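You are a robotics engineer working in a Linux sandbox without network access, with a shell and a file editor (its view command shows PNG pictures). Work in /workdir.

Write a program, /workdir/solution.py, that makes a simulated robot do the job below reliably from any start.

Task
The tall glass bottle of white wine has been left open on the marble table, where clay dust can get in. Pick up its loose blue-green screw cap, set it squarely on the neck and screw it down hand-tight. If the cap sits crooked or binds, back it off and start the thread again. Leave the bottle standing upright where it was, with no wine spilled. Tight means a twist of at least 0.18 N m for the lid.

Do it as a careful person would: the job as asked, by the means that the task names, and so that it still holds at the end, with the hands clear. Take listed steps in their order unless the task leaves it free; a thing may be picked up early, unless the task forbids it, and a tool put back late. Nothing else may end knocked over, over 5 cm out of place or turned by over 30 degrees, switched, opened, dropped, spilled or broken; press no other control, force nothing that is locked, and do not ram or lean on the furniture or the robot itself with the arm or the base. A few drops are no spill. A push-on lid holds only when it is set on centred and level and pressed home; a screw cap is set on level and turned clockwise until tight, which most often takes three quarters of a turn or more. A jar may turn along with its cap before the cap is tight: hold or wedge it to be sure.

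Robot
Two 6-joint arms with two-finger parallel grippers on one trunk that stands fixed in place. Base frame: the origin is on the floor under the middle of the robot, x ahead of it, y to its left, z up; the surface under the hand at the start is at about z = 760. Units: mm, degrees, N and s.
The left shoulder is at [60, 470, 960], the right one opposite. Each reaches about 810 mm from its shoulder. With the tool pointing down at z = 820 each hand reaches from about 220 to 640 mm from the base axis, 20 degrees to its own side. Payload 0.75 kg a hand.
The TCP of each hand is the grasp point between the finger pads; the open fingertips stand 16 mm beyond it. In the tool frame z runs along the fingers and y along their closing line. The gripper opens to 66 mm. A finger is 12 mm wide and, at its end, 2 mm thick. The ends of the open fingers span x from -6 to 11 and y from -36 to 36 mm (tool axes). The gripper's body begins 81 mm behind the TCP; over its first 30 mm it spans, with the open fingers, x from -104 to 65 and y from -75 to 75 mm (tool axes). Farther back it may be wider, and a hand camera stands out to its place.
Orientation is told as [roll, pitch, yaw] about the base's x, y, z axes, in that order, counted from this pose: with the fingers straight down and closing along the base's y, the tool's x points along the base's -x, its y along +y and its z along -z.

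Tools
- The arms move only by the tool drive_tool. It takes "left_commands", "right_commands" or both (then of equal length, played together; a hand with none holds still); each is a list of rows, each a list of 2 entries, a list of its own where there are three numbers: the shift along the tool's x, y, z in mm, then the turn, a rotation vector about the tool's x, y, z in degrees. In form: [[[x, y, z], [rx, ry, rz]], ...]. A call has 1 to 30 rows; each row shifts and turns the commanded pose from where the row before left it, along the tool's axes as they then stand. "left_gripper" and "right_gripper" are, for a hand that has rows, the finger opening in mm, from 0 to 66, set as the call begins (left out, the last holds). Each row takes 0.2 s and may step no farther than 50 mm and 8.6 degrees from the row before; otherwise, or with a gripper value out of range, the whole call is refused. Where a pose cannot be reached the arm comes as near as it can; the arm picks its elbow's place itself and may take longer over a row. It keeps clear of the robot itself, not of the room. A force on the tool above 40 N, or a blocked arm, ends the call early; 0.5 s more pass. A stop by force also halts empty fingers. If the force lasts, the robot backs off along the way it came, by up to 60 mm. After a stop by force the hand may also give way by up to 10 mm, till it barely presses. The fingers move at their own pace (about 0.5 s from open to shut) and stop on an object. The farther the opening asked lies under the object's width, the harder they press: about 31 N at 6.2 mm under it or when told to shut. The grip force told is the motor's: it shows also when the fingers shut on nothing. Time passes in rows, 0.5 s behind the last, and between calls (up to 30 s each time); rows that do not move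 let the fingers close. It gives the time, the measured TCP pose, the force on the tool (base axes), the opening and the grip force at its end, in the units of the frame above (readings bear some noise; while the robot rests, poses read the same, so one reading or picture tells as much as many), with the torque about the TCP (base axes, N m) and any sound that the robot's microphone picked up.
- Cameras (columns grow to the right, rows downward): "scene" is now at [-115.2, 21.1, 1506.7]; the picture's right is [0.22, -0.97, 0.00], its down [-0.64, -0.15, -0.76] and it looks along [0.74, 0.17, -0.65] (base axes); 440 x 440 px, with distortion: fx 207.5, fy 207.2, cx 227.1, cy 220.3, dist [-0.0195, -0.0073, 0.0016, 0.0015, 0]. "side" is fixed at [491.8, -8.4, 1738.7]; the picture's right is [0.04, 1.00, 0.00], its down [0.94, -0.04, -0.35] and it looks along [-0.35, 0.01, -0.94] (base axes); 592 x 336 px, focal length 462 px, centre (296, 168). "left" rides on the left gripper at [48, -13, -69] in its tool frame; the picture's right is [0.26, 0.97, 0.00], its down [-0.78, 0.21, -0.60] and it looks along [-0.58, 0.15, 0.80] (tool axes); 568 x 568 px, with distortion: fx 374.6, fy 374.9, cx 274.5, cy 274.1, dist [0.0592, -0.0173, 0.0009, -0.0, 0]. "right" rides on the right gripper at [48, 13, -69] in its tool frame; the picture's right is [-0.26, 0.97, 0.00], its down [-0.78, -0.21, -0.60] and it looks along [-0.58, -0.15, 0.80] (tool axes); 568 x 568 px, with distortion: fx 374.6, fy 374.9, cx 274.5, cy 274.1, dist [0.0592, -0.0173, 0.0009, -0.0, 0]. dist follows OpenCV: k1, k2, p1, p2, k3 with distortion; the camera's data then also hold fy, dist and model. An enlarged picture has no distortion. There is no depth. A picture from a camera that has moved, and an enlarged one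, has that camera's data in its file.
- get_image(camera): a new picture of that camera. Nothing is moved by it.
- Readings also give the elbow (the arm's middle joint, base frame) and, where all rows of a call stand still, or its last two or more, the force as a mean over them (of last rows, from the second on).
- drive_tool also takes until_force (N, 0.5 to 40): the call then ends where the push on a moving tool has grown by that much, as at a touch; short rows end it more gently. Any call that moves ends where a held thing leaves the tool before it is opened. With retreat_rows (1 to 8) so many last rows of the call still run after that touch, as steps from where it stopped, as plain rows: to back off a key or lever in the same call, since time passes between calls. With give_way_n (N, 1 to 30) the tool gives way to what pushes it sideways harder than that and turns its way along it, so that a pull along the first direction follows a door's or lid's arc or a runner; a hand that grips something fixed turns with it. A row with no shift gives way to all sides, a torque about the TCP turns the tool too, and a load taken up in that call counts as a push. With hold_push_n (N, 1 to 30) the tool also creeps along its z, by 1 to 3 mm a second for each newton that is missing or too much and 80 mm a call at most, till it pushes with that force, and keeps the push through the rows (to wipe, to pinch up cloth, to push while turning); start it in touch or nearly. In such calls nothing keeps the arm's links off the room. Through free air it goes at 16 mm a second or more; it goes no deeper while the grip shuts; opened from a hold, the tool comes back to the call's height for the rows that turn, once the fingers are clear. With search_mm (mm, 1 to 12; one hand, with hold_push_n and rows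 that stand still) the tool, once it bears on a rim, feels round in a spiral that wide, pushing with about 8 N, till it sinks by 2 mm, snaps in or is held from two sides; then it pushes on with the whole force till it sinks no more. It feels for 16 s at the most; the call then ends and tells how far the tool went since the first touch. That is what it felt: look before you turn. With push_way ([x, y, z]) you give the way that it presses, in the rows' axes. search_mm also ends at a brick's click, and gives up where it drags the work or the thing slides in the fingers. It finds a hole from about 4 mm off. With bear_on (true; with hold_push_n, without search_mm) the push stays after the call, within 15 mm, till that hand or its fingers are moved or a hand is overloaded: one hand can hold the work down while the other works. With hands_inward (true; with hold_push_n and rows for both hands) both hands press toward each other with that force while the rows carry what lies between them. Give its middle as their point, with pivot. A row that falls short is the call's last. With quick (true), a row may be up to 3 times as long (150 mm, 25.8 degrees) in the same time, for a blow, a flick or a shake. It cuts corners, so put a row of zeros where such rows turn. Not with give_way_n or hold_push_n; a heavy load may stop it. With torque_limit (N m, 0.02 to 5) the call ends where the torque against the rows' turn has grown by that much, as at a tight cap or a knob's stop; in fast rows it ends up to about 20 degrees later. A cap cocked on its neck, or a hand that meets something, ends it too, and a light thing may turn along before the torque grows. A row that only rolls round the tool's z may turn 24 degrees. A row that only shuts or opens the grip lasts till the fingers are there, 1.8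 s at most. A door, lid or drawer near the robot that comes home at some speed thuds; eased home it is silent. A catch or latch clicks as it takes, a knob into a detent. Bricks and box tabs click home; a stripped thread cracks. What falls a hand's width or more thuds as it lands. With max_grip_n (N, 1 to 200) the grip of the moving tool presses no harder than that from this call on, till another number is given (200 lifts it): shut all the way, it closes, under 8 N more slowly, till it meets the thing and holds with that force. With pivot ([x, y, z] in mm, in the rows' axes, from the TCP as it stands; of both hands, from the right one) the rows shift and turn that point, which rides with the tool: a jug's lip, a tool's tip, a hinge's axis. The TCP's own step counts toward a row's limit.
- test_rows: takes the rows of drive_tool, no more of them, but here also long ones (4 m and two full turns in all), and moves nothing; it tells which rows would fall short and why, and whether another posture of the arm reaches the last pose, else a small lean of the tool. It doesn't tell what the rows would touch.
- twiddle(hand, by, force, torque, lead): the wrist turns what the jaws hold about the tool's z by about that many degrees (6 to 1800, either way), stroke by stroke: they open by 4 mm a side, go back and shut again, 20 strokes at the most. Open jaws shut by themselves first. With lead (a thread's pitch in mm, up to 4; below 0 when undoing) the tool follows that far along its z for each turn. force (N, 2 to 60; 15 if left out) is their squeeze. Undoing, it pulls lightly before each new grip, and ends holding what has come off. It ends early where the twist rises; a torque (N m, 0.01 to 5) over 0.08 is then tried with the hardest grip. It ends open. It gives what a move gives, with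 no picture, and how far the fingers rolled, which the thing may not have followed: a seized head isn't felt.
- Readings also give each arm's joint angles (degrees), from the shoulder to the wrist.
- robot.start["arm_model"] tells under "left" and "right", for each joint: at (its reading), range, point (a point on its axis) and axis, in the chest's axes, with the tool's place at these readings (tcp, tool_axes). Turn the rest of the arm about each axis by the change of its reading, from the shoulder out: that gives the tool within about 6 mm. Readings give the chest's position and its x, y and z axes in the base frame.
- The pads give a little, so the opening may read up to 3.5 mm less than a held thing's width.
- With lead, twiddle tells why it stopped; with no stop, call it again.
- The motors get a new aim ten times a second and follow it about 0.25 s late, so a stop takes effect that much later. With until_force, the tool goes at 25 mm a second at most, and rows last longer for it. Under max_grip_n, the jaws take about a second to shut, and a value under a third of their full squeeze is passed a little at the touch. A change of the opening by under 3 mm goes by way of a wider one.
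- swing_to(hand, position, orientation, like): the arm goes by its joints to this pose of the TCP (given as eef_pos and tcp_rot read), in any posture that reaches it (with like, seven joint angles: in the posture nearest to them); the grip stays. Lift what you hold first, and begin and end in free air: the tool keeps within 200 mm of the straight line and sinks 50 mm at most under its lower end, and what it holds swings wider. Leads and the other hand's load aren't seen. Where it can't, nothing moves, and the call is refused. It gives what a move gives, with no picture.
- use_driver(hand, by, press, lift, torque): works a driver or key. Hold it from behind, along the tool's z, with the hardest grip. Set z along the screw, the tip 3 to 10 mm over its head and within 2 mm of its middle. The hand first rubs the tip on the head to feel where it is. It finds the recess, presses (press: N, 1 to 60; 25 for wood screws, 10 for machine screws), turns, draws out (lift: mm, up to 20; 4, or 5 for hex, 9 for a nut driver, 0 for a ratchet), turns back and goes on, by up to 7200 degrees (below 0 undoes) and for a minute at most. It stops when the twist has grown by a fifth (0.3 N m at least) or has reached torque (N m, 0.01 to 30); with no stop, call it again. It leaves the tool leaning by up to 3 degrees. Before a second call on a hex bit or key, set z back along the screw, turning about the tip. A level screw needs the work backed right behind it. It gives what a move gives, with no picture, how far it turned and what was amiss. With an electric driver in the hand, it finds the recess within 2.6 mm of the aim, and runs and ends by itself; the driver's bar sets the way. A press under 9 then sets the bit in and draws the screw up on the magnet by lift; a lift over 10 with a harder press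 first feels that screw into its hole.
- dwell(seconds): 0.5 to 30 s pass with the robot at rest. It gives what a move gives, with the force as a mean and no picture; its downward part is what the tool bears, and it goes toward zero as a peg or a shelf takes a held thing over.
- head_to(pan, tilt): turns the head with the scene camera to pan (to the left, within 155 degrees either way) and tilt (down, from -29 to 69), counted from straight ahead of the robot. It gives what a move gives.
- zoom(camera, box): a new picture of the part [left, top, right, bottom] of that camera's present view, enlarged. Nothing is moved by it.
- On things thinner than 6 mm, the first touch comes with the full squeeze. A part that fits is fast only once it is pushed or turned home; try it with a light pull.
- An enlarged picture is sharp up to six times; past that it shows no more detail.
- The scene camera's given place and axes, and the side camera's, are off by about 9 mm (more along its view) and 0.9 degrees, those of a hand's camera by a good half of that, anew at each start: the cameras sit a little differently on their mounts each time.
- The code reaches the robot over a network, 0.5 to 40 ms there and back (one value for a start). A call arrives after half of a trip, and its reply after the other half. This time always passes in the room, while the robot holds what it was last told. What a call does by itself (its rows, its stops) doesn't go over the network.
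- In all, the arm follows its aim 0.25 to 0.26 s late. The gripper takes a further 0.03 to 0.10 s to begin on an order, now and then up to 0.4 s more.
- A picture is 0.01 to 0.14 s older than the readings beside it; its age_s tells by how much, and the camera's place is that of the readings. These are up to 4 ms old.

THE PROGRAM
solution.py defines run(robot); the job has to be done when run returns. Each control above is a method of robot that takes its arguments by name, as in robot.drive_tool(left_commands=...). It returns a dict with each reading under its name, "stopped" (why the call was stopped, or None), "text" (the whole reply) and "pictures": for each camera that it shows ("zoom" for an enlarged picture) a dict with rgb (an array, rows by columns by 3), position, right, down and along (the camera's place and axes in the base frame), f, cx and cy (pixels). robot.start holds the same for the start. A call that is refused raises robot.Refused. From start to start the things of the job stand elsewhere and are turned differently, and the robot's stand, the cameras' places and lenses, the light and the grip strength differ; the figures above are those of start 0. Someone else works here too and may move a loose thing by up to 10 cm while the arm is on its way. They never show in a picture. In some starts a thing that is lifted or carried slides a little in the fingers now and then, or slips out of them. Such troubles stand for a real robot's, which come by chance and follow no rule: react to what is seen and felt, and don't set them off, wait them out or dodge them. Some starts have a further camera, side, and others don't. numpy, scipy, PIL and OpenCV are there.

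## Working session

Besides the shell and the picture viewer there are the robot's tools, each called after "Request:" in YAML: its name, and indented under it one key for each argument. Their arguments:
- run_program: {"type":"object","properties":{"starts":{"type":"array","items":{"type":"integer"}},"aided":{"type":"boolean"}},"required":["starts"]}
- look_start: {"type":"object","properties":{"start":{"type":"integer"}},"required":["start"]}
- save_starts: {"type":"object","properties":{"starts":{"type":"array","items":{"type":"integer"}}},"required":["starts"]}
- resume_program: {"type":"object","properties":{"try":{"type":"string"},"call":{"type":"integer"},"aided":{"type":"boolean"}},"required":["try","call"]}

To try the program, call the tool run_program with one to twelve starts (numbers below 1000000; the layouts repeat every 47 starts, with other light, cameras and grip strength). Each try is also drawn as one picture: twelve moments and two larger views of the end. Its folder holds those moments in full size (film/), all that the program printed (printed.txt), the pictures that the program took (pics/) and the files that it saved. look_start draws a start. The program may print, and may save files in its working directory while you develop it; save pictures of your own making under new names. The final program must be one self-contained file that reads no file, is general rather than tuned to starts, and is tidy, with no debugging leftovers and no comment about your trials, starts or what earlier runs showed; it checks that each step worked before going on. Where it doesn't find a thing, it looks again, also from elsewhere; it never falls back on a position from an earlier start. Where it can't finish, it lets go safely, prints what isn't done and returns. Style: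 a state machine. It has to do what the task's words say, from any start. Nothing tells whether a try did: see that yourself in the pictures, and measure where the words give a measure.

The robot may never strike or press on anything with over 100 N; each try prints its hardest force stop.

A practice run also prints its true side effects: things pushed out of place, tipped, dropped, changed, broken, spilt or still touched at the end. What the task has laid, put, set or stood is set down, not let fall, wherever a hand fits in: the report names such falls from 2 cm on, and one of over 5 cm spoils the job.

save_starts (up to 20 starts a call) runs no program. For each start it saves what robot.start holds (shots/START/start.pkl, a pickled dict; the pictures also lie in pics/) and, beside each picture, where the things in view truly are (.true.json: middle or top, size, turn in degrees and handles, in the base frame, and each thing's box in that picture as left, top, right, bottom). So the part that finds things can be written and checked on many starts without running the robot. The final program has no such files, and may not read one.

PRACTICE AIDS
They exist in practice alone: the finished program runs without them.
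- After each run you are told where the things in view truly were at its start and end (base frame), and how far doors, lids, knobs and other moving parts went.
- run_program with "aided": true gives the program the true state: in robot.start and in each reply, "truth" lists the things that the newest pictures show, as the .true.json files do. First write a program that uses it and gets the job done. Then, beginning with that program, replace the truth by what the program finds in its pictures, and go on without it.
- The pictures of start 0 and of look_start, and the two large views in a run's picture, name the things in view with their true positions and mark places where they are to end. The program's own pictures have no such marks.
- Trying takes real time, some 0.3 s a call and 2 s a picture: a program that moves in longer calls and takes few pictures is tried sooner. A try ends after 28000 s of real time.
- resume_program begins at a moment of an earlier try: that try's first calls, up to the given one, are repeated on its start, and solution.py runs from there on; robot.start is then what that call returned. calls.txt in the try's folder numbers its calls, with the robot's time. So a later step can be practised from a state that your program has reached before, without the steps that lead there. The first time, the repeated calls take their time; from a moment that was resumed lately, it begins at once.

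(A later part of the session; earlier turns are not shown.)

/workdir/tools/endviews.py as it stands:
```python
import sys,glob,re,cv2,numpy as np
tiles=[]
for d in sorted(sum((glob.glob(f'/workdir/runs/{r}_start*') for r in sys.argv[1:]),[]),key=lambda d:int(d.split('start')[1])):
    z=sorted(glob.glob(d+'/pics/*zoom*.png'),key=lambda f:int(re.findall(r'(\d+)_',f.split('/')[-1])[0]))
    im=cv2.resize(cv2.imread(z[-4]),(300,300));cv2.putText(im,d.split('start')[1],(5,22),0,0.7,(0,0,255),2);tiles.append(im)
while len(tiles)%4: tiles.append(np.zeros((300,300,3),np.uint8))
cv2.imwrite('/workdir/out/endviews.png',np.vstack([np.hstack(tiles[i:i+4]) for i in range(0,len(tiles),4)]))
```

View /workdir/out/s169.png

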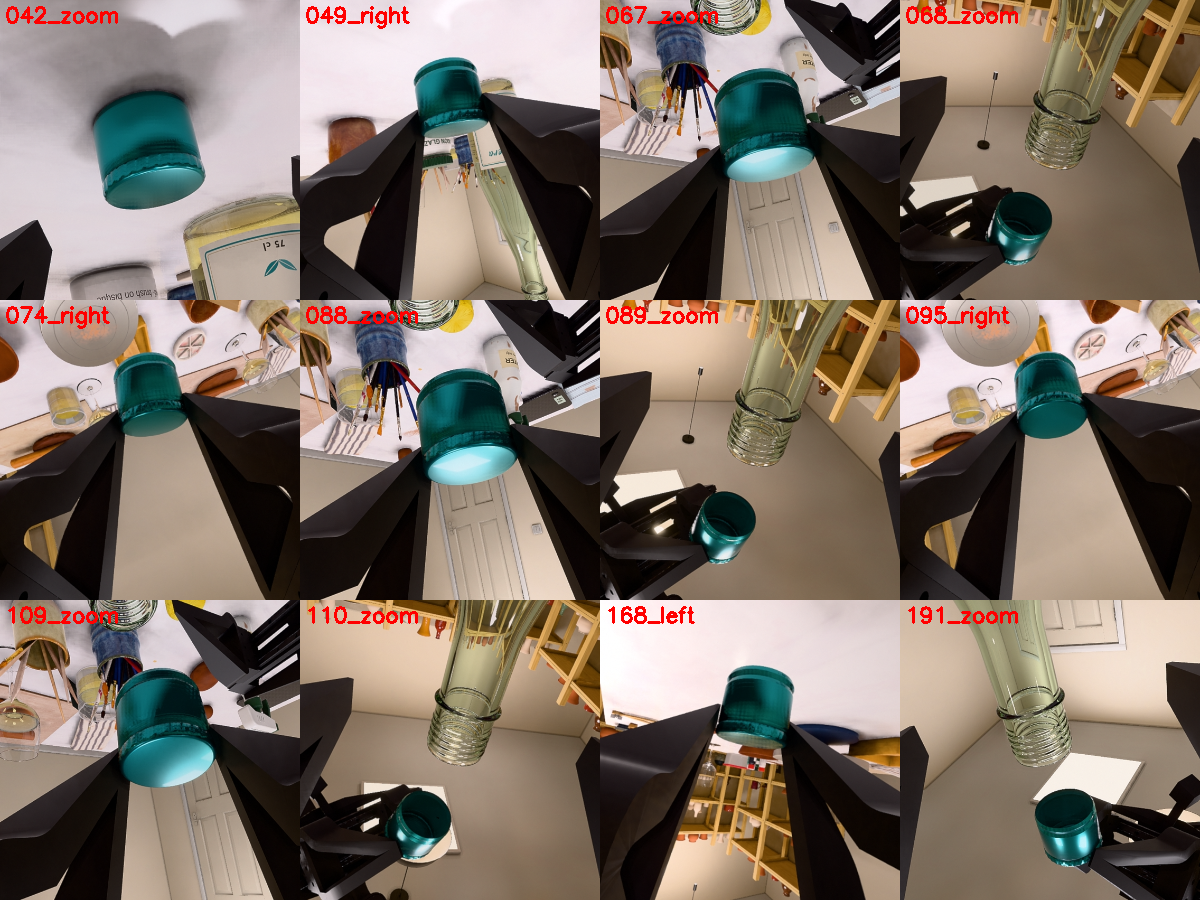

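Request:
run_program:
  starts: [178,179,180,181,182,183,184,185,186,187,188,189]

```text
start 178: the program ran to its end; ended at 198 s after 216 calls; force stops 0; side effects: none; picture: runs/047_start178/film.png
truly, at the start (base frame, mm): white wine bottle middle [468.0, 99.0, 908.0], turned -123.0 degrees; lid middle [370.0, -70.0, 772.0], turned 180.0 degrees; stirring stick middle [579.0, -80.0, 853.0], turned -177.0 degrees; glaze brush middle [571.0, -70.0, 854.0], turned -174.0 degrees; glaze jar lid middle [580.0, 70.0, 844.0], turned -90.0 degrees
truly, at the end (base frame, mm): white wine bottle middle [467.0, 98.0, 908.0], turned -123.0 degrees; lid middle [467.0, 98.0, 1048.0], turned -129.0 degrees; small spray bottle trigger middle [543.0, 548.0, 940.0], turned to -0.0 degrees (shut 0.0, open 20.0); small spray bottle middle [549.0, 519.0, 872.0], turned -80.0 degrees; banding wheel top middle [610.0, -290.0, 817.0], turned to 0.0 degrees (shut 0.0, open 360.0); round paintbrush middle [666.0, 332.0, 847.0], turned -148.0 degrees; filbert paintbrush middle [682.0, 345.0, 858.0], turned -141.0 degrees; small round sponge middle [560.0, 360.0, 774.0]; stirring stick middle [579.0, -80.0, 853.0], turned -177.0 degrees; liner paintbrush middle [699.0, 338.0, 850.0], turned -132.0 degrees; bisque tile middle [550.0, 220.0, 764.0], turned -176.0 degrees; flat paintbrush middle [705.0, 325.0, 845.0], turned -169.0 degrees; mop paintbrush middle [700.0, 278.0, 829.0], turned -162.0 degrees; glaze jar lid middle [580.0, 70.0, 844.0], turned -90.0 degrees; banding wheel middle [610.0, -290.0, 781.0], turned 180.0 degrees; glaze brush middle [571.0, -70.0, 854.0], turned -174.0 degrees
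truly, parts that move: small spray bottle trigger turns from 0 (shut) to 20 (open) degrees: -0 at the start, -0 to -0 on the way, -0 at the end; banding wheel top turns from 0 (shut) to 360 (open) degrees: 0 at the start, 0 to 0 on the way, 0 at the end
done: the cap is screwed down tight and the bottle stands upright

start 179: the program ran to its end; ended at 198 s after 212 calls; force stops 0; side effects: none; picture: runs/047_start179/film.png
truly, at the start (base frame, mm): white wine bottle middle [400.0, 104.0, 908.0], turned 133.0 degrees; lid middle [370.0, -120.0, 772.0], turned -180.0 degrees; stirring stick middle [579.0, -130.0, 853.0], turned -177.0 degrees; glaze brush middle [571.0, -120.0, 854.0], turned -174.0 degrees
truly, at the end (base frame, mm): white wine bottle middle [400.0, 105.0, 908.0], turned 131.0 degrees; lid middle [400.0, 105.0, 1048.0], turned -116.0 degrees; small spray bottle trigger middle [543.0, 499.0, 940.0], turned to -0.0 degrees (shut 0.0, open 20.0); small spray bottle middle [548.0, 469.0, 872.0], turned -80.0 degrees; banding wheel top middle [610.0, -340.0, 817.0], turned to 0.0 degrees (shut 0.0, open 360.0); stirring stick middle [579.0, -130.0, 853.0], turned -177.0 degrees; round paintbrush middle [666.0, 282.0, 847.0], turned -148.0 degrees; filbert paintbrush middle [681.0, 296.0, 858.0], turned -141.0 degrees; glaze brush middle [571.0, -120.0, 854.0], turned -174.0 degrees; small round sponge middle [560.0, 310.0, 774.0]; liner paintbrush middle [699.0, 289.0, 850.0], turned -132.0 degrees; flat paintbrush middle [691.0, 289.0, 830.0], turned -144.0 degrees; banding wheel middle [610.0, -340.0, 781.0], turned 180.0 degrees; flat paintbrush middle [705.0, 275.0, 845.0], turned -169.0 degrees; bisque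 tile middle [550.0, 170.0, 764.0], turned -176.0 degrees; brush beaker middle [600.0, -120.0, 808.0], turned -180.0 degrees
truly, parts that move: small spray bottle trigger turns from 0 (shut) to 20 (open) degrees: -0 at the start, -0 to -0 on the way, -0 at the end; banding wheel top turns from 0 (shut) to 360 (open) degrees: 0 at the start, 0 to 0 on the way, 0 at the end
done: the cap is screwed down tight and the bottle stands upright

start 180: the program ran to its end; ended at 224 s after 237 calls; force stops 0; side effects: none; picture: runs/047_start180/film.png
truly, at the start (base frame, mm): white wine bottle middle [441.0, 47.0, 908.0], turned -43.0 degrees; lid middle [370.0, -120.0, 772.0], turned 180.0 degrees; stirring stick middle [579.0, -130.0, 853.0], turned -177.0 degrees; glaze brush middle [571.0, -120.0, 854.0], turned -174.0 degrees
truly, at the end (base frame, mm): white wine bottle middle [440.0, 46.0, 908.0], turned -42.0 degrees; lid middle [440.0, 46.0, 1048.0], turned -71.0 degrees; small spray bottle middle [549.0, 469.0, 872.0], turned -80.0 degrees; round paintbrush middle [666.0, 282.0, 847.0], turned -148.0 degrees; banding wheel top middle [610.0, -340.0, 817.0], turned to 0.0 degrees (shut 0.0, open 360.0); stirring stick middle [579.0, -130.0, 853.0], turned -177.0 degrees; filbert paintbrush middle [682.0, 295.0, 858.0], turned -141.0 degrees; small round sponge middle [560.0, 310.0, 774.0]; glaze brush middle [571.0, -120.0, 854.0], turned -174.0 degrees; liner paintbrush middle [699.0, 288.0, 850.0], turned -132.0 degrees; flat paintbrush middle [691.0, 289.0, 830.0], turned -144.0 degrees; flat paintbrush middle [705.0, 275.0, 845.0], turned -169.0 degrees; banding wheel middle [610.0, -340.0, 781.0], turned 180.0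 degrees; mop paintbrush middle [700.0, 228.0, 829.0], turned -162.0 degrees; bisque tile middle [550.0, 170.0, 764.0], turned -176.0 degrees; round paintbrush middle [705.0, 270.0, 834.0], turned -117.0 degrees
truly, parts that move: banding wheel top turns from 0 (shut) to 360 (open) degrees: 0 at the start, 0 to 0 on the way, 0 at the end; small spray bottle trigger turns from 0 (shut) to 20 (open) degrees: -0 at the start, -0 to -0 on the way, -0 at the end
done: the cap is screwed down tight and the bottle stands upright

start 181: the program ran to its end; ended at 244 s after 266 calls; force stops 0; side effects: none; picture: runs/047_start181/film.png
truly, at the start (base frame, mm): white wine bottle middle [370.0, 95.0, 908.0], turned 7.0 degrees; unfired clay tile middle [450.0, -585.0, 765.0], turned 174.0 degrees; glaze jar lid middle [580.0, 70.0, 844.0], turned -90.0 degrees
truly, at the end (base frame, mm): white wine bottle middle [368.0, 94.0, 908.0], turned 4.0 degrees; lid middle [368.0, 94.0, 1047.0], turned -85.0 degrees; small spray bottle trigger middle [543.0, 549.0, 940.0], turned to -0.0 degrees (shut 0.0, open 20.0); small spray bottle middle [548.0, 519.0, 872.0], turned -80.0 degrees; banding wheel top middle [610.0, -290.0, 817.0], turned to 0.0 degrees (shut 0.0, open 360.0); round paintbrush middle [666.0, 332.0, 847.0], turned -148.0 degrees; filbert paintbrush middle [681.0, 346.0, 858.0], turned -141.0 degrees; small round sponge middle [560.0, 360.0, 774.0]; stirring stick middle [579.0, -80.0, 853.0], turned -177.0 degrees; liner paintbrush middle [699.0, 339.0, 850.0], turned -132.0 degrees; bisque tile middle [550.0, 220.0, 764.0], turned -176.0 degrees; flat paintbrush middle [691.0, 339.0, 830.0], turned -144.0 degrees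; flat paintbrush middle [705.0, 325.0, 845.0], turned -169.0 degrees; glaze jar lid middle [580.0, 70.0, 844.0], turned -90.0 degrees; mop paintbrush middle [700.0, 279.0, 829.0], turned -162.0 degrees; banding wheel middle [610.0, -290.0, 781.0], turned 180.0 degrees
truly, parts that move: small spray bottle trigger turns from 0 (shut) to 20 (open) degrees: -0 at the start, -0 to -0 on the way, -0 at the end; banding wheel top turns from 0 (shut) to 360 (open) degrees: 0 at the start, 0 to 0 on the way, 0 at the end
the cap did not go down on the neck
the cap did not go down on the neck
the cap did not go down on the neck
done: the cap is screwed down tight and the bottle stands upright

start 182: the program ran to its end; ended at 235 s after 260 calls; force stops 0; side effects: none; picture: runs/047_start182/film.png
truly, at the start (base frame, mm): white wine bottle middle [374.0, 79.0, 908.0], turned 108.0 degrees; lid middle [370.0, -120.0, 772.0], turned 180.0 degrees; stirring stick middle [579.0, -130.0, 853.0], turned -177.0 degrees; glaze brush middle [571.0, -120.0, 854.0], turned -174.0 degrees
truly, at the end (base frame, mm): white wine bottle middle [373.0, 80.0, 908.0], turned 104.0 degrees; lid middle [373.0, 80.0, 1047.0], turned -71.0 degrees; small spray bottle trigger middle [543.0, 498.0, 940.0], turned to -0.0 degrees (shut 0.0, open 20.0); small spray bottle middle [549.0, 469.0, 872.0], turned -80.0 degrees; banding wheel top middle [610.0, -340.0, 817.0], turned to 0.0 degrees (shut 0.0, open 360.0); stirring stick middle [579.0, -130.0, 853.0], turned -177.0 degrees; round paintbrush middle [666.0, 282.0, 847.0], turned -148.0 degrees; filbert paintbrush middle [682.0, 295.0, 858.0], turned -141.0 degrees; glaze brush middle [571.0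, -120.0, 854.0], turned -174.0 degrees; small round sponge middle [560.0, 310.0, 774.0]; liner paintbrush middle [699.0, 288.0, 850.0], turned -132.0 degrees; flat paintbrush middle [691.0, 289.0, 830.0], turned -144.0 degrees; banding wheel middle [610.0, -340.0, 781.0], turned 180.0 degrees; flat paintbrush middle [705.0, 275.0, 845.0], turned -169.0 degrees; mop paintbrush middle [700.0, 228.0, 829.0], turned -162.0 degrees; round paintbrush middle [705.0, 270.0, 834.0], turned -117.0 degrees
truly, parts that move: small spray bottle trigger turns from 0 (shut) to 20 (open) degrees: -0 at the start, -0 to -0 on the way, -0 at the end; banding wheel top turns from 0 (shut) to 360 (open) degrees: 0 at the start, 0 to 0 on the way, 0 at the end
the cap did not go down on the neck
done: the cap is screwed down tight and the bottle stands upright

start 183: the program ran to its end; ended at 199 s after 212 calls; force stops 0; side effects: none; picture: runs/047_start183/film.png
truly, at the start (base frame, mm): white wine bottle middle [400.0, -33.0, 908.0], turned -169.0 degrees; lid middle [370.0, -120.0, 772.0], turned 180.0 degrees; glaze jar lid middle [580.0, 20.0, 844.0], turned -90.0 degrees; stirring stick middle [579.0, -130.0, 853.0], turned -177.0 degrees
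truly, at the end (base frame, mm): white wine bottle middle [399.0, -33.0, 908.0], turned -169.0 degrees; small spray bottle trigger middle [543.0, 498.0, 940.0], turned to -0.0 degrees (shut 0.0, open 20.0); lid middle [399.0, -33.0, 1048.0], turned -69.0 degrees; small spray bottle middle [549.0, 469.0, 872.0], turned -80.0 degrees; banding wheel top middle [610.0, -340.0, 817.0], turned to 0.0 degrees (shut 0.0, open 360.0); round paintbrush middle [666.0, 282.0, 847.0], turned -148.0 degrees; filbert paintbrush middle [682.0, 295.0, 858.0], turned -141.0 degrees; stirring stick middle [579.0, -130.0, 853.0], turned -177.0 degrees; small round sponge middle [560.0, 310.0, 774.0]; glaze brush middle [571.0, -120.0, 854.0], turned -174.0 degrees; liner paintbrush middle [699.0, 288.0, 850.0], turned -132.0 degrees; flat paintbrush middle [691.0, 289.0, 830.0], turned -144.0 degrees; flat paintbrush middle [705.0, 275.0, 845.0], turned -169.0 degrees; banding wheel middle [610.0, -340.0, 781.0], turned 180.0 degrees; mop paintbrush middle [700.0, 228.0, 829.0], turned -162.0 degrees; round paintbrush middle [705.0, 270.0, 834.0], turned -117.0 degrees
truly, parts that move: banding wheel top turns from 0 (shut) to 360 (open) degrees: 0 at the start, 0 to 0 on the way, 0 at the end; small spray bottle trigger turns from 0 (shut) to 20 (open) degrees: -0 at the start, -0 to -0 on the way, -0 at the end
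done: the cap is screwed down tight and the bottle stands upright

start 184: the program ran to its end; ended at 202 s after 217 calls; force stops 0; side effects: none; picture: runs/047_start184/film.png
truly, at the start (base frame, mm): white wine bottle middle [339.0, 17.0, 908.0], turned -15.0 degrees; lid middle [370.0, -70.0, 772.0], turned 180.0 degrees; stirring stick middle [579.0, -80.0, 853.0], turned -177.0 degrees; glaze jar lid middle [580.0, 70.0, 844.0], turned -90.0 degrees
truly, at the end (base frame, mm): white wine bottle middle [338.0, 17.0, 908.0], turned -16.0 degrees; lid middle [338.0, 17.0, 1048.0], turned -74.0 degrees; small spray bottle trigger middle [543.0, 548.0, 940.0], turned to -0.0 degrees (shut 0.0, open 20.0); small spray bottle middle [549.0, 519.0, 872.0], turned -80.0 degrees; banding wheel top middle [610.0, -290.0, 817.0], turned to 0.0 degrees (shut 0.0, open 360.0); round paintbrush middle [666.0, 332.0, 847.0], turned -148.0 degrees; filbert paintbrush middle [682.0, 345.0, 858.0], turned -141.0 degrees; small round sponge middle [560.0, 360.0, 774.0]; liner paintbrush middle [699.0, 338.0, 850.0], turned -132.0 degrees; bisque tile middle [550.0, 220.0, 764.0], turned -176.0 degrees; stirring stick middle [579.0, -80.0, 853.0], turned -177.0 degrees; flat paintbrush middle [691.0, 339.0, 830.0], turned -144.0 degrees; flat paintbrush middle [705.0, 325.0, 845.0], turned -169.0 degrees; mop paintbrush middle [700.0, 278.0, 829.0], turned -162.0 degrees; glaze jar lid middle [580.0, 70.0, 844.0], turned -90.0 degrees; banding wheel middle [610.0, -290.0, 781.0], turned 180.0 degrees
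truly, parts that move: small spray bottle trigger turns from 0 (shut) to 20 (open) degrees: -0 at the start, -0 to -0 on the way, -0 at the end; banding wheel top turns from 0 (shut) to 360 (open) degrees: 0 at the start, 0 to 0 on the way, 0 at the end
done: the cap is screwed down tight and the bottle stands upright

start 185: the program ran to its end; ended at 200 s after 215 calls; force stops 0; side effects: none; picture: runs/047_start185/film.png
truly, at the start (base frame, mm): white wine bottle middle [470.0, 38.0, 908.0], turned 157.0 degrees; lid middle [370.0, -70.0, 772.0], turned 180.0 degrees; stirring stick middle [579.0, -80.0, 853.0], turned -177.0 degrees; glaze brush middle [571.0, -70.0, 854.0], turned -174.0 degrees; glaze jar lid middle [580.0, 70.0, 844.0], turned -90.0 degrees
truly, at the end (base frame, mm): white wine bottle middle [470.0, 38.0, 908.0], turned 157.0 degrees; lid middle [470.0, 38.0, 1047.0], turned -101.0 degrees; small spray bottle trigger middle [543.0, 548.0, 940.0], turned to -0.0 degrees (shut 0.0, open 20.0); banding wheel top middle [610.0, -290.0, 817.0], turned to 0.0 degrees (shut 0.0, open 360.0); small spray bottle middle [549.0, 519.0, 872.0], turned -80.0 degrees; round paintbrush middle [666.0, 332.0, 847.0], turned -148.0 degrees; filbert paintbrush middle [682.0, 345.0, 858.0], turned -141.0 degrees; stirring stick middle [579.0, -80.0, 853.0], turned -177.0 degrees; small round sponge middle [560.0, 360.0, 774.0]; banding wheel middle [610.0, -290.0, 781.0], turned 180.0 degrees; liner paintbrush middle [699.0, 338.0, 850.0], turned -132.0 degrees; glaze brush middle [571.0, -70.0, 854.0], turned -174.0 degrees; bisque tile middle [550.0, 220.0, 764.0], turned -176.0 degrees; flat paintbrush middle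 [691.0, 339.0, 830.0], turned -144.0 degrees; flat paintbrush middle [705.0, 325.0, 845.0], turned -169.0 degrees; mop paintbrush middle [700.0, 278.0, 829.0], turned -162.0 degrees
truly, parts that move: small spray bottle trigger turns from 0 (shut) to 20 (open) degrees: -0 at the start, -0 to -0 on the way, -0 at the end; banding wheel top turns from 0 (shut) to 360 (open) degrees: 0 at the start, 0 to 0 on the way, 0 at the end
done: the cap is screwed down tight and the bottle stands upright

start 186: the program ran to its end; ended at 221 s after 236 calls; force stops 0; side effects: none; picture: runs/047_start186/film.png
truly, at the start (base frame, mm): white wine bottle middle [406.0, 125.0, 908.0], turned -101.0 degrees; unfired clay tile middle [450.0, -585.0, 765.0], turned 174.0 degrees
truly, at the end (base frame, mm): white wine bottle middle [404.0, 123.0, 908.0], turned -112.0 degrees; lid middle [404.0, 123.0, 1048.0], turned -144.0 degrees; small spray bottle trigger middle [543.0, 549.0, 940.0], turned to -0.0 degrees (shut 0.0, open 20.0); small spray bottle middle [548.0, 519.0, 872.0], turned -80.0 degrees; banding wheel top middle [610.0, -290.0, 817.0], turned to 0.0 degrees (shut 0.0, open 360.0); round paintbrush middle [666.0, 332.0, 847.0], turned -148.0 degrees; filbert paintbrush middle [681.0, 346.0, 858.0], turned -141.0 degrees; small round sponge middle [560.0, 360.0, 774.0]; stirring stick middle [579.0, -80.0, 853.0], turned -177.0 degrees; liner paintbrush middle [699.0, 339.0, 850.0], turned -132.0 degrees; bisque tile middle [550.0, 220.0, 764.0], turned -176.0 degrees; flat paintbrush middle [691.0, 339.0, 830.0], turned -144.0 degrees; flat paintbrush middle [705.0, 325.0, 845.0], turned -169.0 degrees; mop paintbrush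 middle [700.0, 279.0, 829.0], turned -162.0 degrees; glaze brush middle [571.0, -70.0, 854.0], turned -174.0 degrees; banding wheel middle [610.0, -290.0, 781.0], turned 180.0 degrees
truly, parts that move: small spray bottle trigger turns from 0 (shut) to 20 (open) degrees: -0 at the start, -0 to -0 on the way, -0 at the end; banding wheel top turns from 0 (shut) to 360 (open) degrees: 0 at the start, 0 to 0 on the way, 0 at the end
done: the cap is screwed down tight and the bottle stands upright

start 187: the program ran to its end; ended at 204 s after 222 calls; force stops 0; side effects: none; picture: runs/047_start187/film.png
truly, at the start (base frame, mm): white wine bottle middle [344.0, 63.0, 908.0], turned 155.0 degrees; lid middle [370.0, -20.0, 772.0], turned 180.0 degrees; stirring stick middle [579.0, -30.0, 853.0], turned -177.0 degrees; glaze jar lid middle [580.0, 120.0, 844.0], turned -90.0 degrees
truly, at the end (base frame, mm): white wine bottle middle [343.0, 62.0, 908.0], turned 154.0 degrees; lid middle [343.0, 62.0, 1047.0], turned -75.0 degrees; small spray bottle trigger middle [543.0, 598.0, 940.0], turned to -0.0 degrees (shut 0.0, open 20.0); banding wheel top middle [610.0, -240.0, 817.0], turned to 0.0 degrees (shut 0.0, open 360.0); round paintbrush middle [666.0, 382.0, 847.0], turned -148.0 degrees; glaze jar lid middle [580.0, 120.0, 844.0], turned -90.0 degrees; filbert paintbrush middle [682.0, 395.0, 858.0], turned -141.0 degrees; bisque tile middle [550.0, 270.0, 764.0], turned -176.0 degrees; small spray bottle middle [549.0, 569.0, 872.0], turned -80.0 degrees; small round sponge middle [560.0, 410.0, 774.0]; liner paintbrush middle [699.0, 388.0, 850.0], turned -132.0 degrees; mop paintbrush middle [700.0, 328.0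, 829.0], turned -162.0 degrees; flat paintbrush middle [705.0, 375.0, 845.0], turned -169.0 degrees; flat paintbrush middle [691.0, 389.0, 830.0], turned -144.0 degrees; detail paintbrush middle [715.0, 341.0, 849.0], turned -125.0 degrees; unfired clay tile middle [450.0, -535.0, 765.0], turned 174.0 degrees
truly, parts that move: small spray bottle trigger turns from 0 (shut) to 20 (open) degrees: -0 at the start, -0 to -0 on the way, -0 at the end; banding wheel top turns from 0 (shut) to 360 (open) degrees: 0 at the start, 0 to 0 on the way, 0 at the end
done: the cap is screwed down tight and the bottle stands upright

start 188: the program ran to its end; ended at 233 s after 248 calls; force stops 0; side effects: none; picture: runs/047_start188/film.png
truly, at the start (base frame, mm): white wine bottle middle [389.0, 41.0, 908.0], turned 18.0 degrees; lid middle [370.0, -70.0, 772.0], turned 180.0 degrees; stirring stick middle [579.0, -80.0, 853.0], turned -177.0 degrees; glaze brush middle [571.0, -70.0, 854.0], turned -174.0 degrees; glaze jar lid middle [580.0, 70.0, 844.0], turned -90.0 degrees
truly, at the end (base frame, mm): white wine bottle middle [386.0, 41.0, 908.0], turned 17.0 degrees; lid middle [386.0, 41.0, 1048.0], turned -71.0 degrees; small spray bottle middle [549.0, 519.0, 872.0], turned -80.0 degrees; round paintbrush middle [666.0, 332.0, 847.0], turned -148.0 degrees; banding wheel top middle [610.0, -290.0, 817.0], turned to 0.0 degrees (shut 0.0, open 360.0); filbert paintbrush middle [682.0, 345.0, 858.0], turned -141.0 degrees; small round sponge middle [560.0, 360.0, 774.0]; liner paintbrush middle [699.0, 338.0, 850.0], turned -132.0 degrees; bisque tile middle [550.0, 220.0, 764.0], turned -176.0 degrees; stirring stick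 middle [579.0, -80.0, 853.0], turned -177.0 degrees; flat paintbrush middle [691.0, 339.0, 830.0], turned -144.0 degrees; flat paintbrush middle [705.0, 325.0, 845.0], turned -169.0 degrees; mop paintbrush middle [700.0, 278.0, 829.0], turned -162.0 degrees; glaze jar lid middle [580.0, 70.0, 844.0], turned -90.0 degrees; detail paintbrush middle [715.0, 291.0, 849.0], turned -125.0 degrees; round paintbrush middle [705.0, 320.0, 834.0], turned -117.0 degrees
truly, parts that move: small spray bottle trigger turns from 0 (shut) to 20 (open) degrees: -0 at the start, -0 to -0 on the way, -0 at the end; banding wheel top turns from 0 (shut) to 360 (open) degrees: 0 at the start, 0 to 0 on the way, 0 at the end
done: the cap is screwed down tight and the bottle stands upright

start 189: the program ran to its end; ended at 213 s after 221 calls; force stops 0; side effects: none; picture: runs/047_start189/film.png
truly, at the start (base frame, mm): white wine bottle middle [395.0, 4.0, 908.0], turned -171.0 degrees; lid middle [370.0, -70.0, 772.0], turned 180.0 degrees; glaze jar lid middle [580.0, 70.0, 844.0], turned -90.0 degrees
truly, at the end (base frame, mm): white wine bottle middle [394.0, 4.0, 908.0], turned -171.0 degrees; lid middle [394.0, 4.0, 1048.0], turned -59.0 degrees; small spray bottle trigger middle [543.0, 548.0, 940.0], turned to -0.0 degrees (shut 0.0, open 20.0); small spray bottle middle [549.0, 519.0, 872.0], turned -80.0 degrees; banding wheel top middle [610.0, -290.0, 817.0], turned to 0.0 degrees (shut 0.0, open 360.0); round paintbrush middle [666.0, 332.0, 847.0], turned -148.0 degrees; filbert paintbrush middle [682.0, 345.0, 858.0], turned -141.0 degrees; small round sponge middle [560.0, 360.0, 774.0]; stirring stick middle [579.0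, -80.0, 853.0], turned -177.0 degrees; liner paintbrush middle [699.0, 338.0, 850.0], turned -132.0 degrees; bisque tile middle [550.0, 220.0, 764.0], turned -176.0 degrees; flat paintbrush middle [691.0, 339.0, 830.0], turned -144.0 degrees; flat paintbrush middle [705.0, 325.0, 845.0], turned -169.0 degrees; banding wheel middle [610.0, -290.0, 781.0], turned 180.0 degrees; glaze jar lid middle [580.0, 70.0, 844.0], turned -90.0 degrees; mop paintbrush middle [700.0, 278.0, 829.0], turned -162.0 degrees
truly, parts that move: banding wheel top turns from 0 (shut) to 360 (open) degrees: 0 at the start, 0 to 0 on the way, 0 at the end; small spray bottle trigger turns from 0 (shut) to 20 (open) degrees: -0 at the start, -0 to -0 on the way, -0 at the end
done: the cap is screwed down tight and the bottle stands upright
```

Request:
run_program:
  starts: [190,191,192,194,195,196,197,198,199,200,201]

```text
start 190: the program ran to its end; ended at 219 s after 231 calls; force stops 0; side effects: none; picture: runs/048_start190/film.png
truly, at the start (base frame, mm): white wine bottle middle [408.0, 55.0, 908.0], turned 3.0 degrees; lid middle [370.0, -20.0, 772.0], turned 180.0 degrees; stirring stick middle [579.0, -30.0, 853.0], turned -177.0 degrees; glaze jar lid middle [580.0, 120.0, 844.0], turned -90.0 degrees
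truly, at the end (base frame, mm): white wine bottle middle [407.0, 54.0, 908.0], turned 1.0 degrees; lid middle [407.0, 54.0, 1047.0], turned -94.0 degrees; small spray bottle trigger middle [543.0, 598.0, 940.0], turned to -0.0 degrees (shut 0.0, open 20.0); banding wheel top middle [610.0, -240.0, 817.0], turned to 0.0 degrees (shut 0.0, open 360.0); round paintbrush middle [666.0, 382.0, 847.0], turned -148.0 degrees; glaze jar lid middle [580.0, 120.0, 844.0], turned -90.0 degrees; filbert paintbrush middle [682.0, 395.0, 858.0], turned -141.0 degrees; bisque tile middle [550.0, 270.0, 764.0], turned -176.0 degrees; small spray bottle middle [549.0, 569.0, 872.0], turned -80.0 degrees; small round sponge middle [560.0, 410.0, 774.0]; liner paintbrush middle [699.0, 388.0, 850.0], turned -132.0 degrees; mop paintbrush middle [700.0, 328.0, 829.0], turned -162.0 degrees; flat paintbrush middle [705.0, 375.0, 845.0], turned -169.0 degrees; flat paintbrush middle [691.0, 389.0, 830.0], turned -144.0 degrees; detail paintbrush middle [715.0, 341.0, 849.0], turned -125.0 degrees; banding wheel middle [610.0, -240.0, 781.0], turned 180.0 degrees
truly, parts that move: small spray bottle trigger turns from 0 (shut) to 20 (open) degrees: -0 at the start, -0 to -0 on the way, -0 at the end; banding wheel top turns from 0 (shut) to 360 (open) degrees: 0 at the start, 0 to 0 on the way, 0 at the end
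done: the cap is screwed down tight and the bottle stands upright

start 191: the program ran to its end; ended at 205 s after 220 calls; force stops 0; side effects: none; picture: runs/048_start191/film.png
truly, at the start (base frame, mm): white wine bottle middle [428.0, 33.0, 908.0], turned -36.0 degrees; lid middle [370.0, -70.0, 772.0], turned 180.0 degrees; stirring stick middle [579.0, -80.0, 853.0], turned -177.0 degrees
truly, at the end (base frame, mm): white wine bottle middle [427.0, 35.0, 908.0], turned -44.0 degrees; lid middle [427.0, 35.0, 1048.0], turned -84.0 degrees; small spray bottle trigger middle [543.0, 548.0, 940.0], turned to -0.0 degrees (shut 0.0, open 20.0); banding wheel top middle [610.0, -290.0, 817.0], turned to 0.0 degrees (shut 0.0, open 360.0); small spray bottle middle [549.0, 519.0, 872.0], turned -80.0 degrees; round paintbrush middle [666.0, 332.0, 847.0], turned -148.0 degrees; filbert paintbrush middle [682.0, 345.0, 858.0], turned -141.0 degrees; small round sponge middle [560.0, 360.0, 774.0]; stirring stick middle [579.0, -80.0, 853.0], turned -177.0 degrees; liner paintbrush middle [699.0, 338.0, 850.0], turned -132.0 degrees; bisque tile middle [550.0, 220.0, 764.0], turned -176.0 degrees; flat paintbrush middle [691.0, 339.0, 830.0], turned -144.0 degrees; glaze brush middle [571.0, -70.0, 854.0], turned -174.0 degrees; banding wheel middle [610.0, -290.0, 781.0], turned 180.0 degrees; flat paintbrush middle [705.0, 325.0, 845.0], turned -169.0 degrees; mop paintbrush middle [700.0, 278.0, 829.0], turned -162.0 degrees
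truly, parts that move: small spray bottle trigger turns from 0 (shut) to 20 (open) degrees: -0 at the start, -0 to -0 on the way, -0 at the end; banding wheel top turns from 0 (shut) to 360 (open) degrees: 0 at the start, 0 to 0 on the way, 0 at the end
the cap did not go down on the neck
done: the cap is screwed down tight and the bottle stands upright

start 192: the program ran to its end; ended at 199 s after 208 calls; force stops 0; side effects: none; picture: runs/048_start192/film.png
truly, at the start (base frame, mm): white wine bottle middle [402.0, 67.0, 908.0], turned 128.0 degrees; lid middle [370.0, -120.0, 772.0], turned 180.0 degrees; stirring stick middle [579.0, -130.0, 853.0], turned -177.0 degrees; glaze brush middle [571.0, -120.0, 854.0], turned -174.0 degrees
truly, at the end (base frame, mm): white wine bottle middle [400.0, 65.0, 908.0], turned 122.0 degrees; lid middle [400.0, 65.0, 1047.0], turned -77.0 degrees; small spray bottle trigger middle [543.0, 498.0, 940.0], turned to -0.0 degrees (shut 0.0, open 20.0); small spray bottle middle [549.0, 469.0, 872.0], turned -80.0 degrees; stirring stick middle [579.0, -130.0, 853.0], turned -177.0 degrees; banding wheel top middle [610.0, -340.0, 817.0], turned to 0.0 degrees (shut 0.0, open 360.0); round paintbrush middle [666.0, 282.0, 847.0], turned -148.0 degrees; filbert paintbrush middle [682.0, 295.0, 858.0], turned -141.0 degrees; glaze brush middle [571.0, -120.0, 854.0], turned -174.0 degrees; small round sponge middle [560.0, 310.0, 774.0]; liner paintbrush middle [699.0, 288.0, 850.0], turned -132.0 degrees; flat paintbrush middle [691.0, 289.0, 830.0], turned -144.0 degrees; flat paintbrush middle [705.0, 275.0, 845.0], turned -169.0 degrees; banding wheel middle [610.0, -340.0, 781.0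], turned 180.0 degrees; bisque tile middle [550.0, 170.0, 764.0], turned -176.0 degrees; mop paintbrush middle [700.0, 228.0, 829.0], turned -162.0 degrees
truly, parts that move: small spray bottle trigger turns from 0 (shut) to 20 (open) degrees: -0 at the start, -0 to -0 on the way, -0 at the end; banding wheel top turns from 0 (shut) to 360 (open) degrees: 0 at the start, 0 to 0 on the way, 0 at the end
done: the cap is screwed down tight and the bottle stands upright

start 194: the program ran to its end; ended at 209 s after 213 calls; force stops 0; side effects: none; picture: runs/048_start194/film.png
truly, at the start (base frame, mm): white wine bottle middle [388.0, 191.0, 908.0], turned -158.0 degrees; unfired clay tile middle [450.0, -535.0, 765.0], turned 174.0 degrees; calliper leg middle [329.0, -647.0, 766.0], turned to 0.0 degrees (shut 0.0, open 60.0); calliper wing nut middle [255.0, -670.0, 774.0], turned to 0.0 degrees (shut 0.0, open 180.0)
truly, at the end (base frame, mm): white wine bottle middle [389.0, 190.0, 908.0], turned -160.0 degrees; lid middle [389.0, 190.0, 1048.0], turned -121.0 degrees; small spray bottle trigger middle [543.0, 599.0, 940.0], turned to -0.0 degrees (shut 0.0, open 20.0); banding wheel top middle [610.0, -240.0, 817.0], turned to 0.0 degrees (shut 0.0, open 360.0); round paintbrush middle [666.0, 382.0, 847.0], turned -148.0 degrees; glaze jar lid middle [580.0, 120.0, 844.0], turned -90.0 degrees; filbert paintbrush middle [681.0, 396.0, 858.0], turned -141.0 degrees; bisque tile middle [550.0, 270.0, 764.0], turned -176.0 degrees; small spray bottle middle [548.0, 569.0, 872.0], turned -80.0 degrees; small round sponge middle [560.0, 410.0, 774.0]; liner paintbrush middle [699.0, 389.0, 850.0], turned -132.0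 degrees; mop paintbrush middle [700.0, 329.0, 829.0], turned -162.0 degrees; flat paintbrush middle [705.0, 375.0, 845.0], turned -169.0 degrees; flat paintbrush middle [691.0, 389.0, 830.0], turned -144.0 degrees; detail paintbrush middle [714.0, 341.0, 849.0], turned -125.0 degrees; banding wheel middle [610.0, -240.0, 781.0], turned 180.0 degrees
truly, parts that move: calliper leg turns from 0 (shut) to 60 (open) degrees: 0 at the start, 0 to 0 on the way, 0 at the end; calliper wing nut turns from 0 (shut) to 180 (open) degrees: 0 at the start, 0 to 0 on the way, 0 at the end; banding wheel top turns from 0 (shut) to 360 (open) degrees: 0 at the start, 0 to 0 on the way, 0 at the end; small spray bottle trigger turns from 0 (shut) to 20 (open) degrees: -0 at the start, -0 to -0 on the way, -0 at the end
done: the cap is screwed down tight and the bottle stands upright

start 195: the program ran to its end; ended at 222 s after 216 calls; force stops 0; side effects: none; picture: runs/048_start195/film.png
truly, at the start (base frame, mm): white wine bottle middle [391.0, 165.0, 908.0], turned -20.0 degrees; unfired clay tile middle [450.0, -535.0, 765.0], turned 174.0 degrees; calliper leg middle [329.0, -647.0, 766.0], turned to 0.0 degrees (shut 0.0, open 60.0); calliper wing nut middle [255.0, -670.0, 774.0], turned to 0.0 degrees (shut 0.0, open 180.0)
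truly, at the end (base frame, mm): white wine bottle middle [390.0, 165.0, 908.0], turned -22.0 degrees; lid middle [390.0, 165.0, 1048.0], turned -137.0 degrees; small spray bottle trigger middle [543.0, 599.0, 940.0], turned to -0.0 degrees (shut 0.0, open 20.0); round paintbrush middle [666.0, 382.0, 847.0], turned -148.0 degrees; glaze jar lid middle [580.0, 120.0, 844.0], turned -90.0 degrees; filbert paintbrush middle [681.0, 396.0, 858.0], turned -141.0 degrees; banding wheel top middle [610.0, -240.0, 817.0], turned to 0.0 degrees (shut 0.0, open 360.0); bisque tile middle [550.0, 270.0, 764.0], turned -176.0 degrees; small spray bottle middle [548.0, 569.0, 872.0], turned -80.0 degrees; small round sponge middle [560.0, 410.0, 774.0]; liner paintbrush middle [699.0, 389.0, 850.0], turned -132.0 degrees; mop paintbrush middle [700.0, 329.0, 829.0], turned -162.0 degrees; flat paintbrush middle [705.0, 375.0, 845.0], turned -169.0 degrees; flat paintbrush middle [691.0, 389.0, 830.0], turned -144.0 degrees; detail paintbrush middle [714.0, 341.0, 849.0], turned -125.0 degrees; flat paintbrush middle [709.0, 334.0, 834.0], turned -163.0 degrees
truly, parts that move: calliper leg turns from 0 (shut) to 60 (open) degrees: 0 at the start, 0 to 0 on the way, 0 at the end; calliper wing nut turns from 0 (shut) to 180 (open) degrees: 0 at the start, 0 to 0 on the way, 0 at the end; small spray bottle trigger turns from 0 (shut) to 20 (open) degrees: -0 at the start, -0 to -0 on the way, -0 at the end; banding wheel top turns from 0 (shut) to 360 (open) degrees: 0 at the start, 0 to 0 on the way, 0 at the end
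done: the cap is screwed down tight and the bottle stands upright

start 196: the program ran to its end; ended at 217 s after 234 calls; force stops 0; side effects: none; picture: runs/048_start196/film.png
truly, at the start (base frame, mm): white wine bottle middle [393.0, 91.0, 908.0], turned -106.0 degrees; lid middle [370.0, -120.0, 772.0], turned 180.0 degrees; stirring stick middle [579.0, -130.0, 853.0], turned -177.0 degrees; glaze jar lid middle [580.0, 20.0, 844.0], turned -90.0 degrees; glaze brush middle [571.0, -120.0, 854.0], turned -174.0 degrees
truly, at the end (base frame, mm): white wine bottle middle [391.0, 91.0, 908.0], turned -112.0 degrees; lid middle [391.0, 91.0, 1048.0], turned -124.0 degrees; small spray bottle middle [549.0, 469.0, 872.0], turned -80.0 degrees; banding wheel top middle [610.0, -340.0, 817.0], turned to 0.0 degrees (shut 0.0, open 360.0); stirring stick middle [579.0, -130.0, 853.0], turned -177.0 degrees; round paintbrush middle [666.0, 282.0, 847.0], turned -148.0 degrees; filbert paintbrush middle [682.0, 295.0, 858.0], turned -141.0 degrees; small round sponge middle [560.0, 310.0, 774.0]; glaze brush middle [571.0, -120.0, 854.0], turned -174.0 degrees; liner paintbrush middle [699.0, 288.0, 850.0], turned -132.0 degrees; flat paintbrush middle [691.0, 289.0, 830.0], turned -144.0 degrees; flat paintbrush middle [705.0, 275.0, 845.0], turned -169.0 degrees; banding wheel middle [610.0, -340.0, 781.0], turned 180.0 degrees; bisque tile middle [550.0, 170.0, 764.0], turned -176.0 degrees; mop paintbrush middle [700.0, 228.0, 829.0], turned -162.0 degrees; round paintbrush middle [705.0, 270.0, 834.0], turned -117.0 degrees
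truly, parts that move: small spray bottle trigger turns from 0 (shut) to 20 (open) degrees: -0 at the start, -0 to -0 on the way, -0 at the end; banding wheel top turns from 0 (shut) to 360 (open) degrees: 0 at the start, 0 to 0 on the way, 0 at the end
done: the cap is screwed down tight and the bottle stands upright

start 197: the program ran to its end; ended at 197 s after 207 calls; force stops 0; side effects: none; picture: runs/048_start197/film.png
truly, at the start (base frame, mm): white wine bottle middle [474.0, -39.0, 908.0], turned -90.0 degrees; small spray bottle trigger middle [543.0, 499.0, 940.0], turned to -0.0 degrees (shut 0.0, open 20.0); small spray bottle middle [548.0, 469.0, 872.0], turned -80.0 degrees; lid middle [370.0, -120.0, 772.0], turned -180.0 degrees; stirring stick middle [579.0, -130.0, 853.0], turned -177.0 degrees; glaze brush middle [571.0, -120.0, 854.0], turned -174.0 degrees; bottle cap middle [580.0, 600.0, 829.0], turned -90.0 degrees
truly, at the end (base frame, mm): white wine bottle middle [474.0, -40.0, 908.0], turned -91.0 degrees; small spray bottle trigger middle [543.0, 499.0, 940.0], turned to -0.0 degrees (shut 0.0, open 20.0); lid middle [474.0, -40.0, 1048.0], turned -63.0 degrees; small spray bottle middle [548.0, 469.0, 872.0], turned -80.0 degrees; round paintbrush middle [666.0, 282.0, 847.0], turned -148.0 degrees; filbert paintbrush middle [681.0, 296.0, 858.0], turned -141.0 degrees; banding wheel top middle [610.0, -340.0, 817.0], turned to 0.0 degrees (shut 0.0, open 360.0); stirring stick middle [579.0, -130.0, 853.0], turned -177.0 degrees; small round sponge middle [560.0, 310.0, 774.0]; glaze brush middle [571.0, -120.0, 854.0], turned -174.0 degrees; liner paintbrush middle [699.0, 289.0, 850.0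], turned -132.0 degrees; flat paintbrush middle [691.0, 289.0, 830.0], turned -144.0 degrees; flat paintbrush middle [705.0, 275.0, 845.0], turned -169.0 degrees; bisque tile middle [550.0, 170.0, 764.0], turned -176.0 degrees; mop paintbrush middle [700.0, 229.0, 829.0], turned -162.0 degrees; round paintbrush middle [705.0, 270.0, 834.0], turned -117.0 degrees
truly, parts that move: small spray bottle trigger turns from 0 (shut) to 20 (open) degrees: -0 at the start, -0 to -0 on the way, -0 at the end; banding wheel top turns from 0 (shut) to 360 (open) degrees: 0 at the start, 0 to 0 on the way, 0 at the end
done: the cap is screwed down tight and the bottle stands upright

start 198: the program ran to its end; ended at 210 s after 224 calls; force stops 0; side effects: none; picture: runs/048_start198/film.png
truly, at the start (base frame, mm): white wine bottle middle [360.0, 60.0, 908.0], turned -10.0 degrees; lid middle [370.0, -70.0, 772.0], turned 180.0 degrees; stirring stick middle [579.0, -80.0, 853.0], turned -177.0 degrees; glaze brush middle [571.0, -70.0, 854.0], turned -174.0 degrees
truly, at the end (base frame, mm): white wine bottle middle [359.0, 59.0, 908.0], turned -10.0 degrees; lid middle [359.0, 59.0, 1048.0], turned -68.0 degrees; small spray bottle trigger middle [543.0, 548.0, 940.0], turned to -0.0 degrees (shut 0.0, open 20.0); small spray bottle middle [549.0, 519.0, 872.0], turned -80.0 degrees; round paintbrush middle [666.0, 332.0, 847.0], turned -148.0 degrees; banding wheel top middle [610.0, -290.0, 817.0], turned to 0.0 degrees (shut 0.0, open 360.0); filbert paintbrush middle [682.0, 345.0, 858.0], turned -141.0 degrees; small round sponge middle [560.0, 360.0, 774.0]; liner paintbrush middle [699.0, 338.0, 850.0], turned -132.0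 degrees; flat paintbrush middle [691.0, 339.0, 830.0], turned -144.0 degrees; stirring stick middle [579.0, -80.0, 853.0], turned -177.0 degrees; flat paintbrush middle [705.0, 325.0, 845.0], turned -169.0 degrees; bisque tile middle [550.0, 220.0, 764.0], turned -176.0 degrees; mop paintbrush middle [700.0, 278.0, 829.0], turned -162.0 degrees; detail paintbrush middle [715.0, 291.0, 849.0], turned -125.0 degrees; glaze jar lid middle [580.0, 70.0, 844.0], turned -90.0 degrees
truly, parts that move: small spray bottle trigger turns from 0 (shut) to 20 (open) degrees: -0 at the start, -0 to -0 on the way, -0 at the end; banding wheel top turns from 0 (shut) to 360 (open) degrees: 0 at the start, 0 to 0 on the way, 0 at the end
done: the cap is screwed down tight and the bottle stands upright

start 199: the program ran to its end; ended at 238 s after 268 calls; force stops 0; side effects: none; picture: runs/048_start199/film.png
truly, at the start (base frame, mm): white wine bottle middle [479.0, 17.0, 908.0], turned -75.0 degrees; lid middle [370.0, -70.0, 772.0], turned 180.0 degrees; stirring stick middle [579.0, -80.0, 853.0], turned -177.0 degrees; glaze jar lid middle [580.0, 70.0, 844.0], turned -90.0 degrees; glaze brush middle [571.0, -70.0, 854.0], turned -174.0 degrees
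truly, at the end (base frame, mm): white wine bottle middle [479.0, 15.0, 908.0], turned -74.0 degrees; lid middle [479.0, 15.0, 1048.0], turned -98.0 degrees; banding wheel top middle [610.0, -290.0, 817.0], turned to 0.0 degrees (shut 0.0, open 360.0); small spray bottle middle [549.0, 519.0, 872.0], turned -80.0 degrees; round paintbrush middle [666.0, 332.0, 847.0], turned -148.0 degrees; filbert paintbrush middle [682.0, 345.0, 858.0], turned -141.0 degrees; small round sponge middle [560.0, 360.0, 774.0]; stirring stick middle [579.0, -80.0, 853.0], turned -177.0 degrees; liner paintbrush middle [699.0, 338.0, 850.0], turned -132.0 degrees; bisque tile middle [550.0, 220.0, 764.0], turned -176.0 degrees; flat paintbrush middle [691.0, 339.0, 830.0], turned -144.0 degrees; flat paintbrush middle [705.0, 325.0, 845.0], turned -169.0 degrees; banding wheel middle [610.0, -290.0, 781.0], turned 180.0 degrees; mop paintbrush middle [700.0, 278.0, 829.0], turned -162.0 degrees; glaze jar lid middle [580.0, 70.0, 844.0], turned -90.0 degrees; glaze brush middle [571.0, -70.0, 854.0], turned -174.0 degrees
truly, parts that move: banding wheel top turns from 0 (shut) to 360 (open) degrees: 0 at the start, 0 to 0 on the way, 0 at the end; small spray bottle trigger turns from 0 (shut) to 20 (open) degrees: -0 at the start, -0 to -0 on the way, -0 at the end
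the cap did not go down on the neck
done: the cap is screwed down tight and the bottle stands upright

start 200: the program ran to its end; ended at 202 s after 211 calls; force stops 0; side effects: none; picture: runs/048_start200/film.png
truly, at the start (base frame, mm): white wine bottle middle [450.0, 104.0, 908.0], turned 145.0 degrees; lid middle [370.0, -70.0, 772.0], turned 180.0 degrees; stirring stick middle [579.0, -80.0, 853.0], turned -177.0 degrees; glaze brush middle [571.0, -70.0, 854.0], turned -174.0 degrees
truly, at the end (base frame, mm): white wine bottle middle [450.0, 104.0, 908.0], turned 145.0 degrees; lid middle [450.0, 104.0, 1048.0], turned -141.0 degrees; small spray bottle trigger middle [543.0, 548.0, 940.0], turned to -0.0 degrees (shut 0.0, open 20.0); small spray bottle middle [549.0, 519.0, 872.0], turned -80.0 degrees; round paintbrush middle [666.0, 332.0, 847.0], turned -148.0 degrees; banding wheel top middle [610.0, -290.0, 817.0], turned to 0.0 degrees (shut 0.0, open 360.0); filbert paintbrush middle [682.0, 345.0, 858.0], turned -141.0 degrees; small round sponge middle [560.0, 360.0, 774.0]; liner paintbrush middle [699.0, 338.0, 850.0], turned -132.0 degrees; bisque tile middle [550.0, 220.0, 764.0], turned -176.0 degrees; flat paintbrush middle [705.0, 325.0, 845.0], turned -169.0 degrees; mop paintbrush middle [700.0, 278.0, 829.0], turned -162.0 degrees; glaze jar lid middle [580.0, 70.0, 844.0], turned -90.0 degrees; stirring stick middle [579.0, -80.0, 853.0], turned -177.0 degrees; detail paintbrush middle [715.0, 291.0, 849.0], turned -125.0 degrees; round paintbrush middle [705.0, 320.0, 834.0], turned -117.0 degrees
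truly, parts that move: small spray bottle trigger turns from 0 (shut) to 20 (open) degrees: -0 at the start, -0 to -0 on the way, -0 at the end; banding wheel top turns from 0 (shut) to 360 (open) degrees: 0 at the start, 0 to 0 on the way, 0 at the end
done: the cap is screwed down tight and the bottle stands upright

start 201: the program ran to its end; ended at 213 s after 225 calls; force stops 0; side effects: none; picture: runs/048_start201/film.png
truly, at the start (base frame, mm): white wine bottle middle [449.0, 102.0, 908.0], turned 104.0 degrees; lid middle [370.0, -70.0, 772.0], turned 180.0 degrees; glaze jar lid middle [580.0, 70.0, 844.0], turned -90.0 degrees; stirring stick middle [579.0, -80.0, 853.0], turned -177.0 degrees; glaze brush middle [571.0, -70.0, 854.0], turned -174.0 degrees
truly, at the end (base frame, mm): white wine bottle middle [449.0, 101.0, 908.0], turned 104.0 degrees; lid middle [449.0, 101.0, 1048.0], turned -119.0 degrees; round paintbrush middle [666.0, 332.0, 847.0], turned -148.0 degrees; small spray bottle middle [549.0, 519.0, 872.0], turned -80.0 degrees; banding wheel top middle [610.0, -290.0, 817.0], turned to 0.0 degrees (shut 0.0, open 360.0); filbert paintbrush middle [682.0, 345.0, 858.0], turned -141.0 degrees; small round sponge middle [560.0, 360.0, 774.0]; liner paintbrush middle [699.0, 338.0, 850.0], turned -132.0 degrees; bisque tile middle [550.0, 220.0, 764.0], turned -176.0 degrees; flat paintbrush middle [691.0, 339.0, 830.0], turned -144.0 degrees; flat paintbrush middle [705.0, 325.0, 845.0], turned -169.0 degrees; glaze jar lid middle [580.0, 70.0, 844.0], turned -90.0 degrees; mop paintbrush middle [700.0, 278.0, 829.0], turned -162.0 degrees; stirring stick middle [579.0, -80.0, 853.0], turned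 -177.0 degrees; detail paintbrush middle [715.0, 291.0, 849.0], turned -125.0 degrees; round paintbrush middle [705.0, 320.0, 834.0], turned -117.0 degrees
truly, parts that move: banding wheel top turns from 0 (shut) to 360 (open) degrees: 0 at the start, 0 to 0 on the way, 0 at the end; small spray bottle trigger turns from 0 (shut) to 20 (open) degrees: -0 at the start, -0 to -0 on the way, -0 at the end
done: the cap is screwed down tight and the bottle stands upright
```

```bash
cd /workdir && sed -i 's/(300,300))/(200,200))/; s/(300,300,3)/(200,200,3)/; s/len(tiles)%4/len(tiles)%6/; s/tiles\[i:i+4\]/tiles[i:i+6]/; s/range(0,len(tiles),4)/range(0,len(tiles),6)/' tools/endviews.py && python3 tools/endviews.py 047 048; cmp solution.py runs/048_start201/solution.py && cmp solution.py runs/045_start155/solution.py && echo same file; echo "tries: $(ls -d runs/04[5-8]_start* | wc -l)"; echo "done: $(grep -l '^done' runs/04[5-8]_start*/printed.txt | wc -l)"; echo "reseated:"; grep -c 'did not go down' runs/04[5-8]_start*/printed.txt | grep -v ':0'; cat runs/04[5-8]_start*/printed.txt | sort | uniq -c
```

```text
same file
tries: 47
done: 47
reseated:
runs/045_start155/printed.txt:1
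runs/045_start162/printed.txt:1
runs/046_start168/printed.txt:1
runs/046_start173/printed.txt:1
runs/046_start177/printed.txt:1
runs/047_start181/printed.txt:3
runs/047_start182/printed.txt:1
runs/048_start191/printed.txt:1
runs/048_start199/printed.txt:1
      1 align: the right arm cannot reach [ 428.   63. 1113.]
      1 align: the right arm cannot reach [ 430.   63. 1105.]
     47 done: the cap is screwed down tight and the bottle stands upright
     11 the cap did not go down on the neck
      1 the cap has turned in the fingers
```

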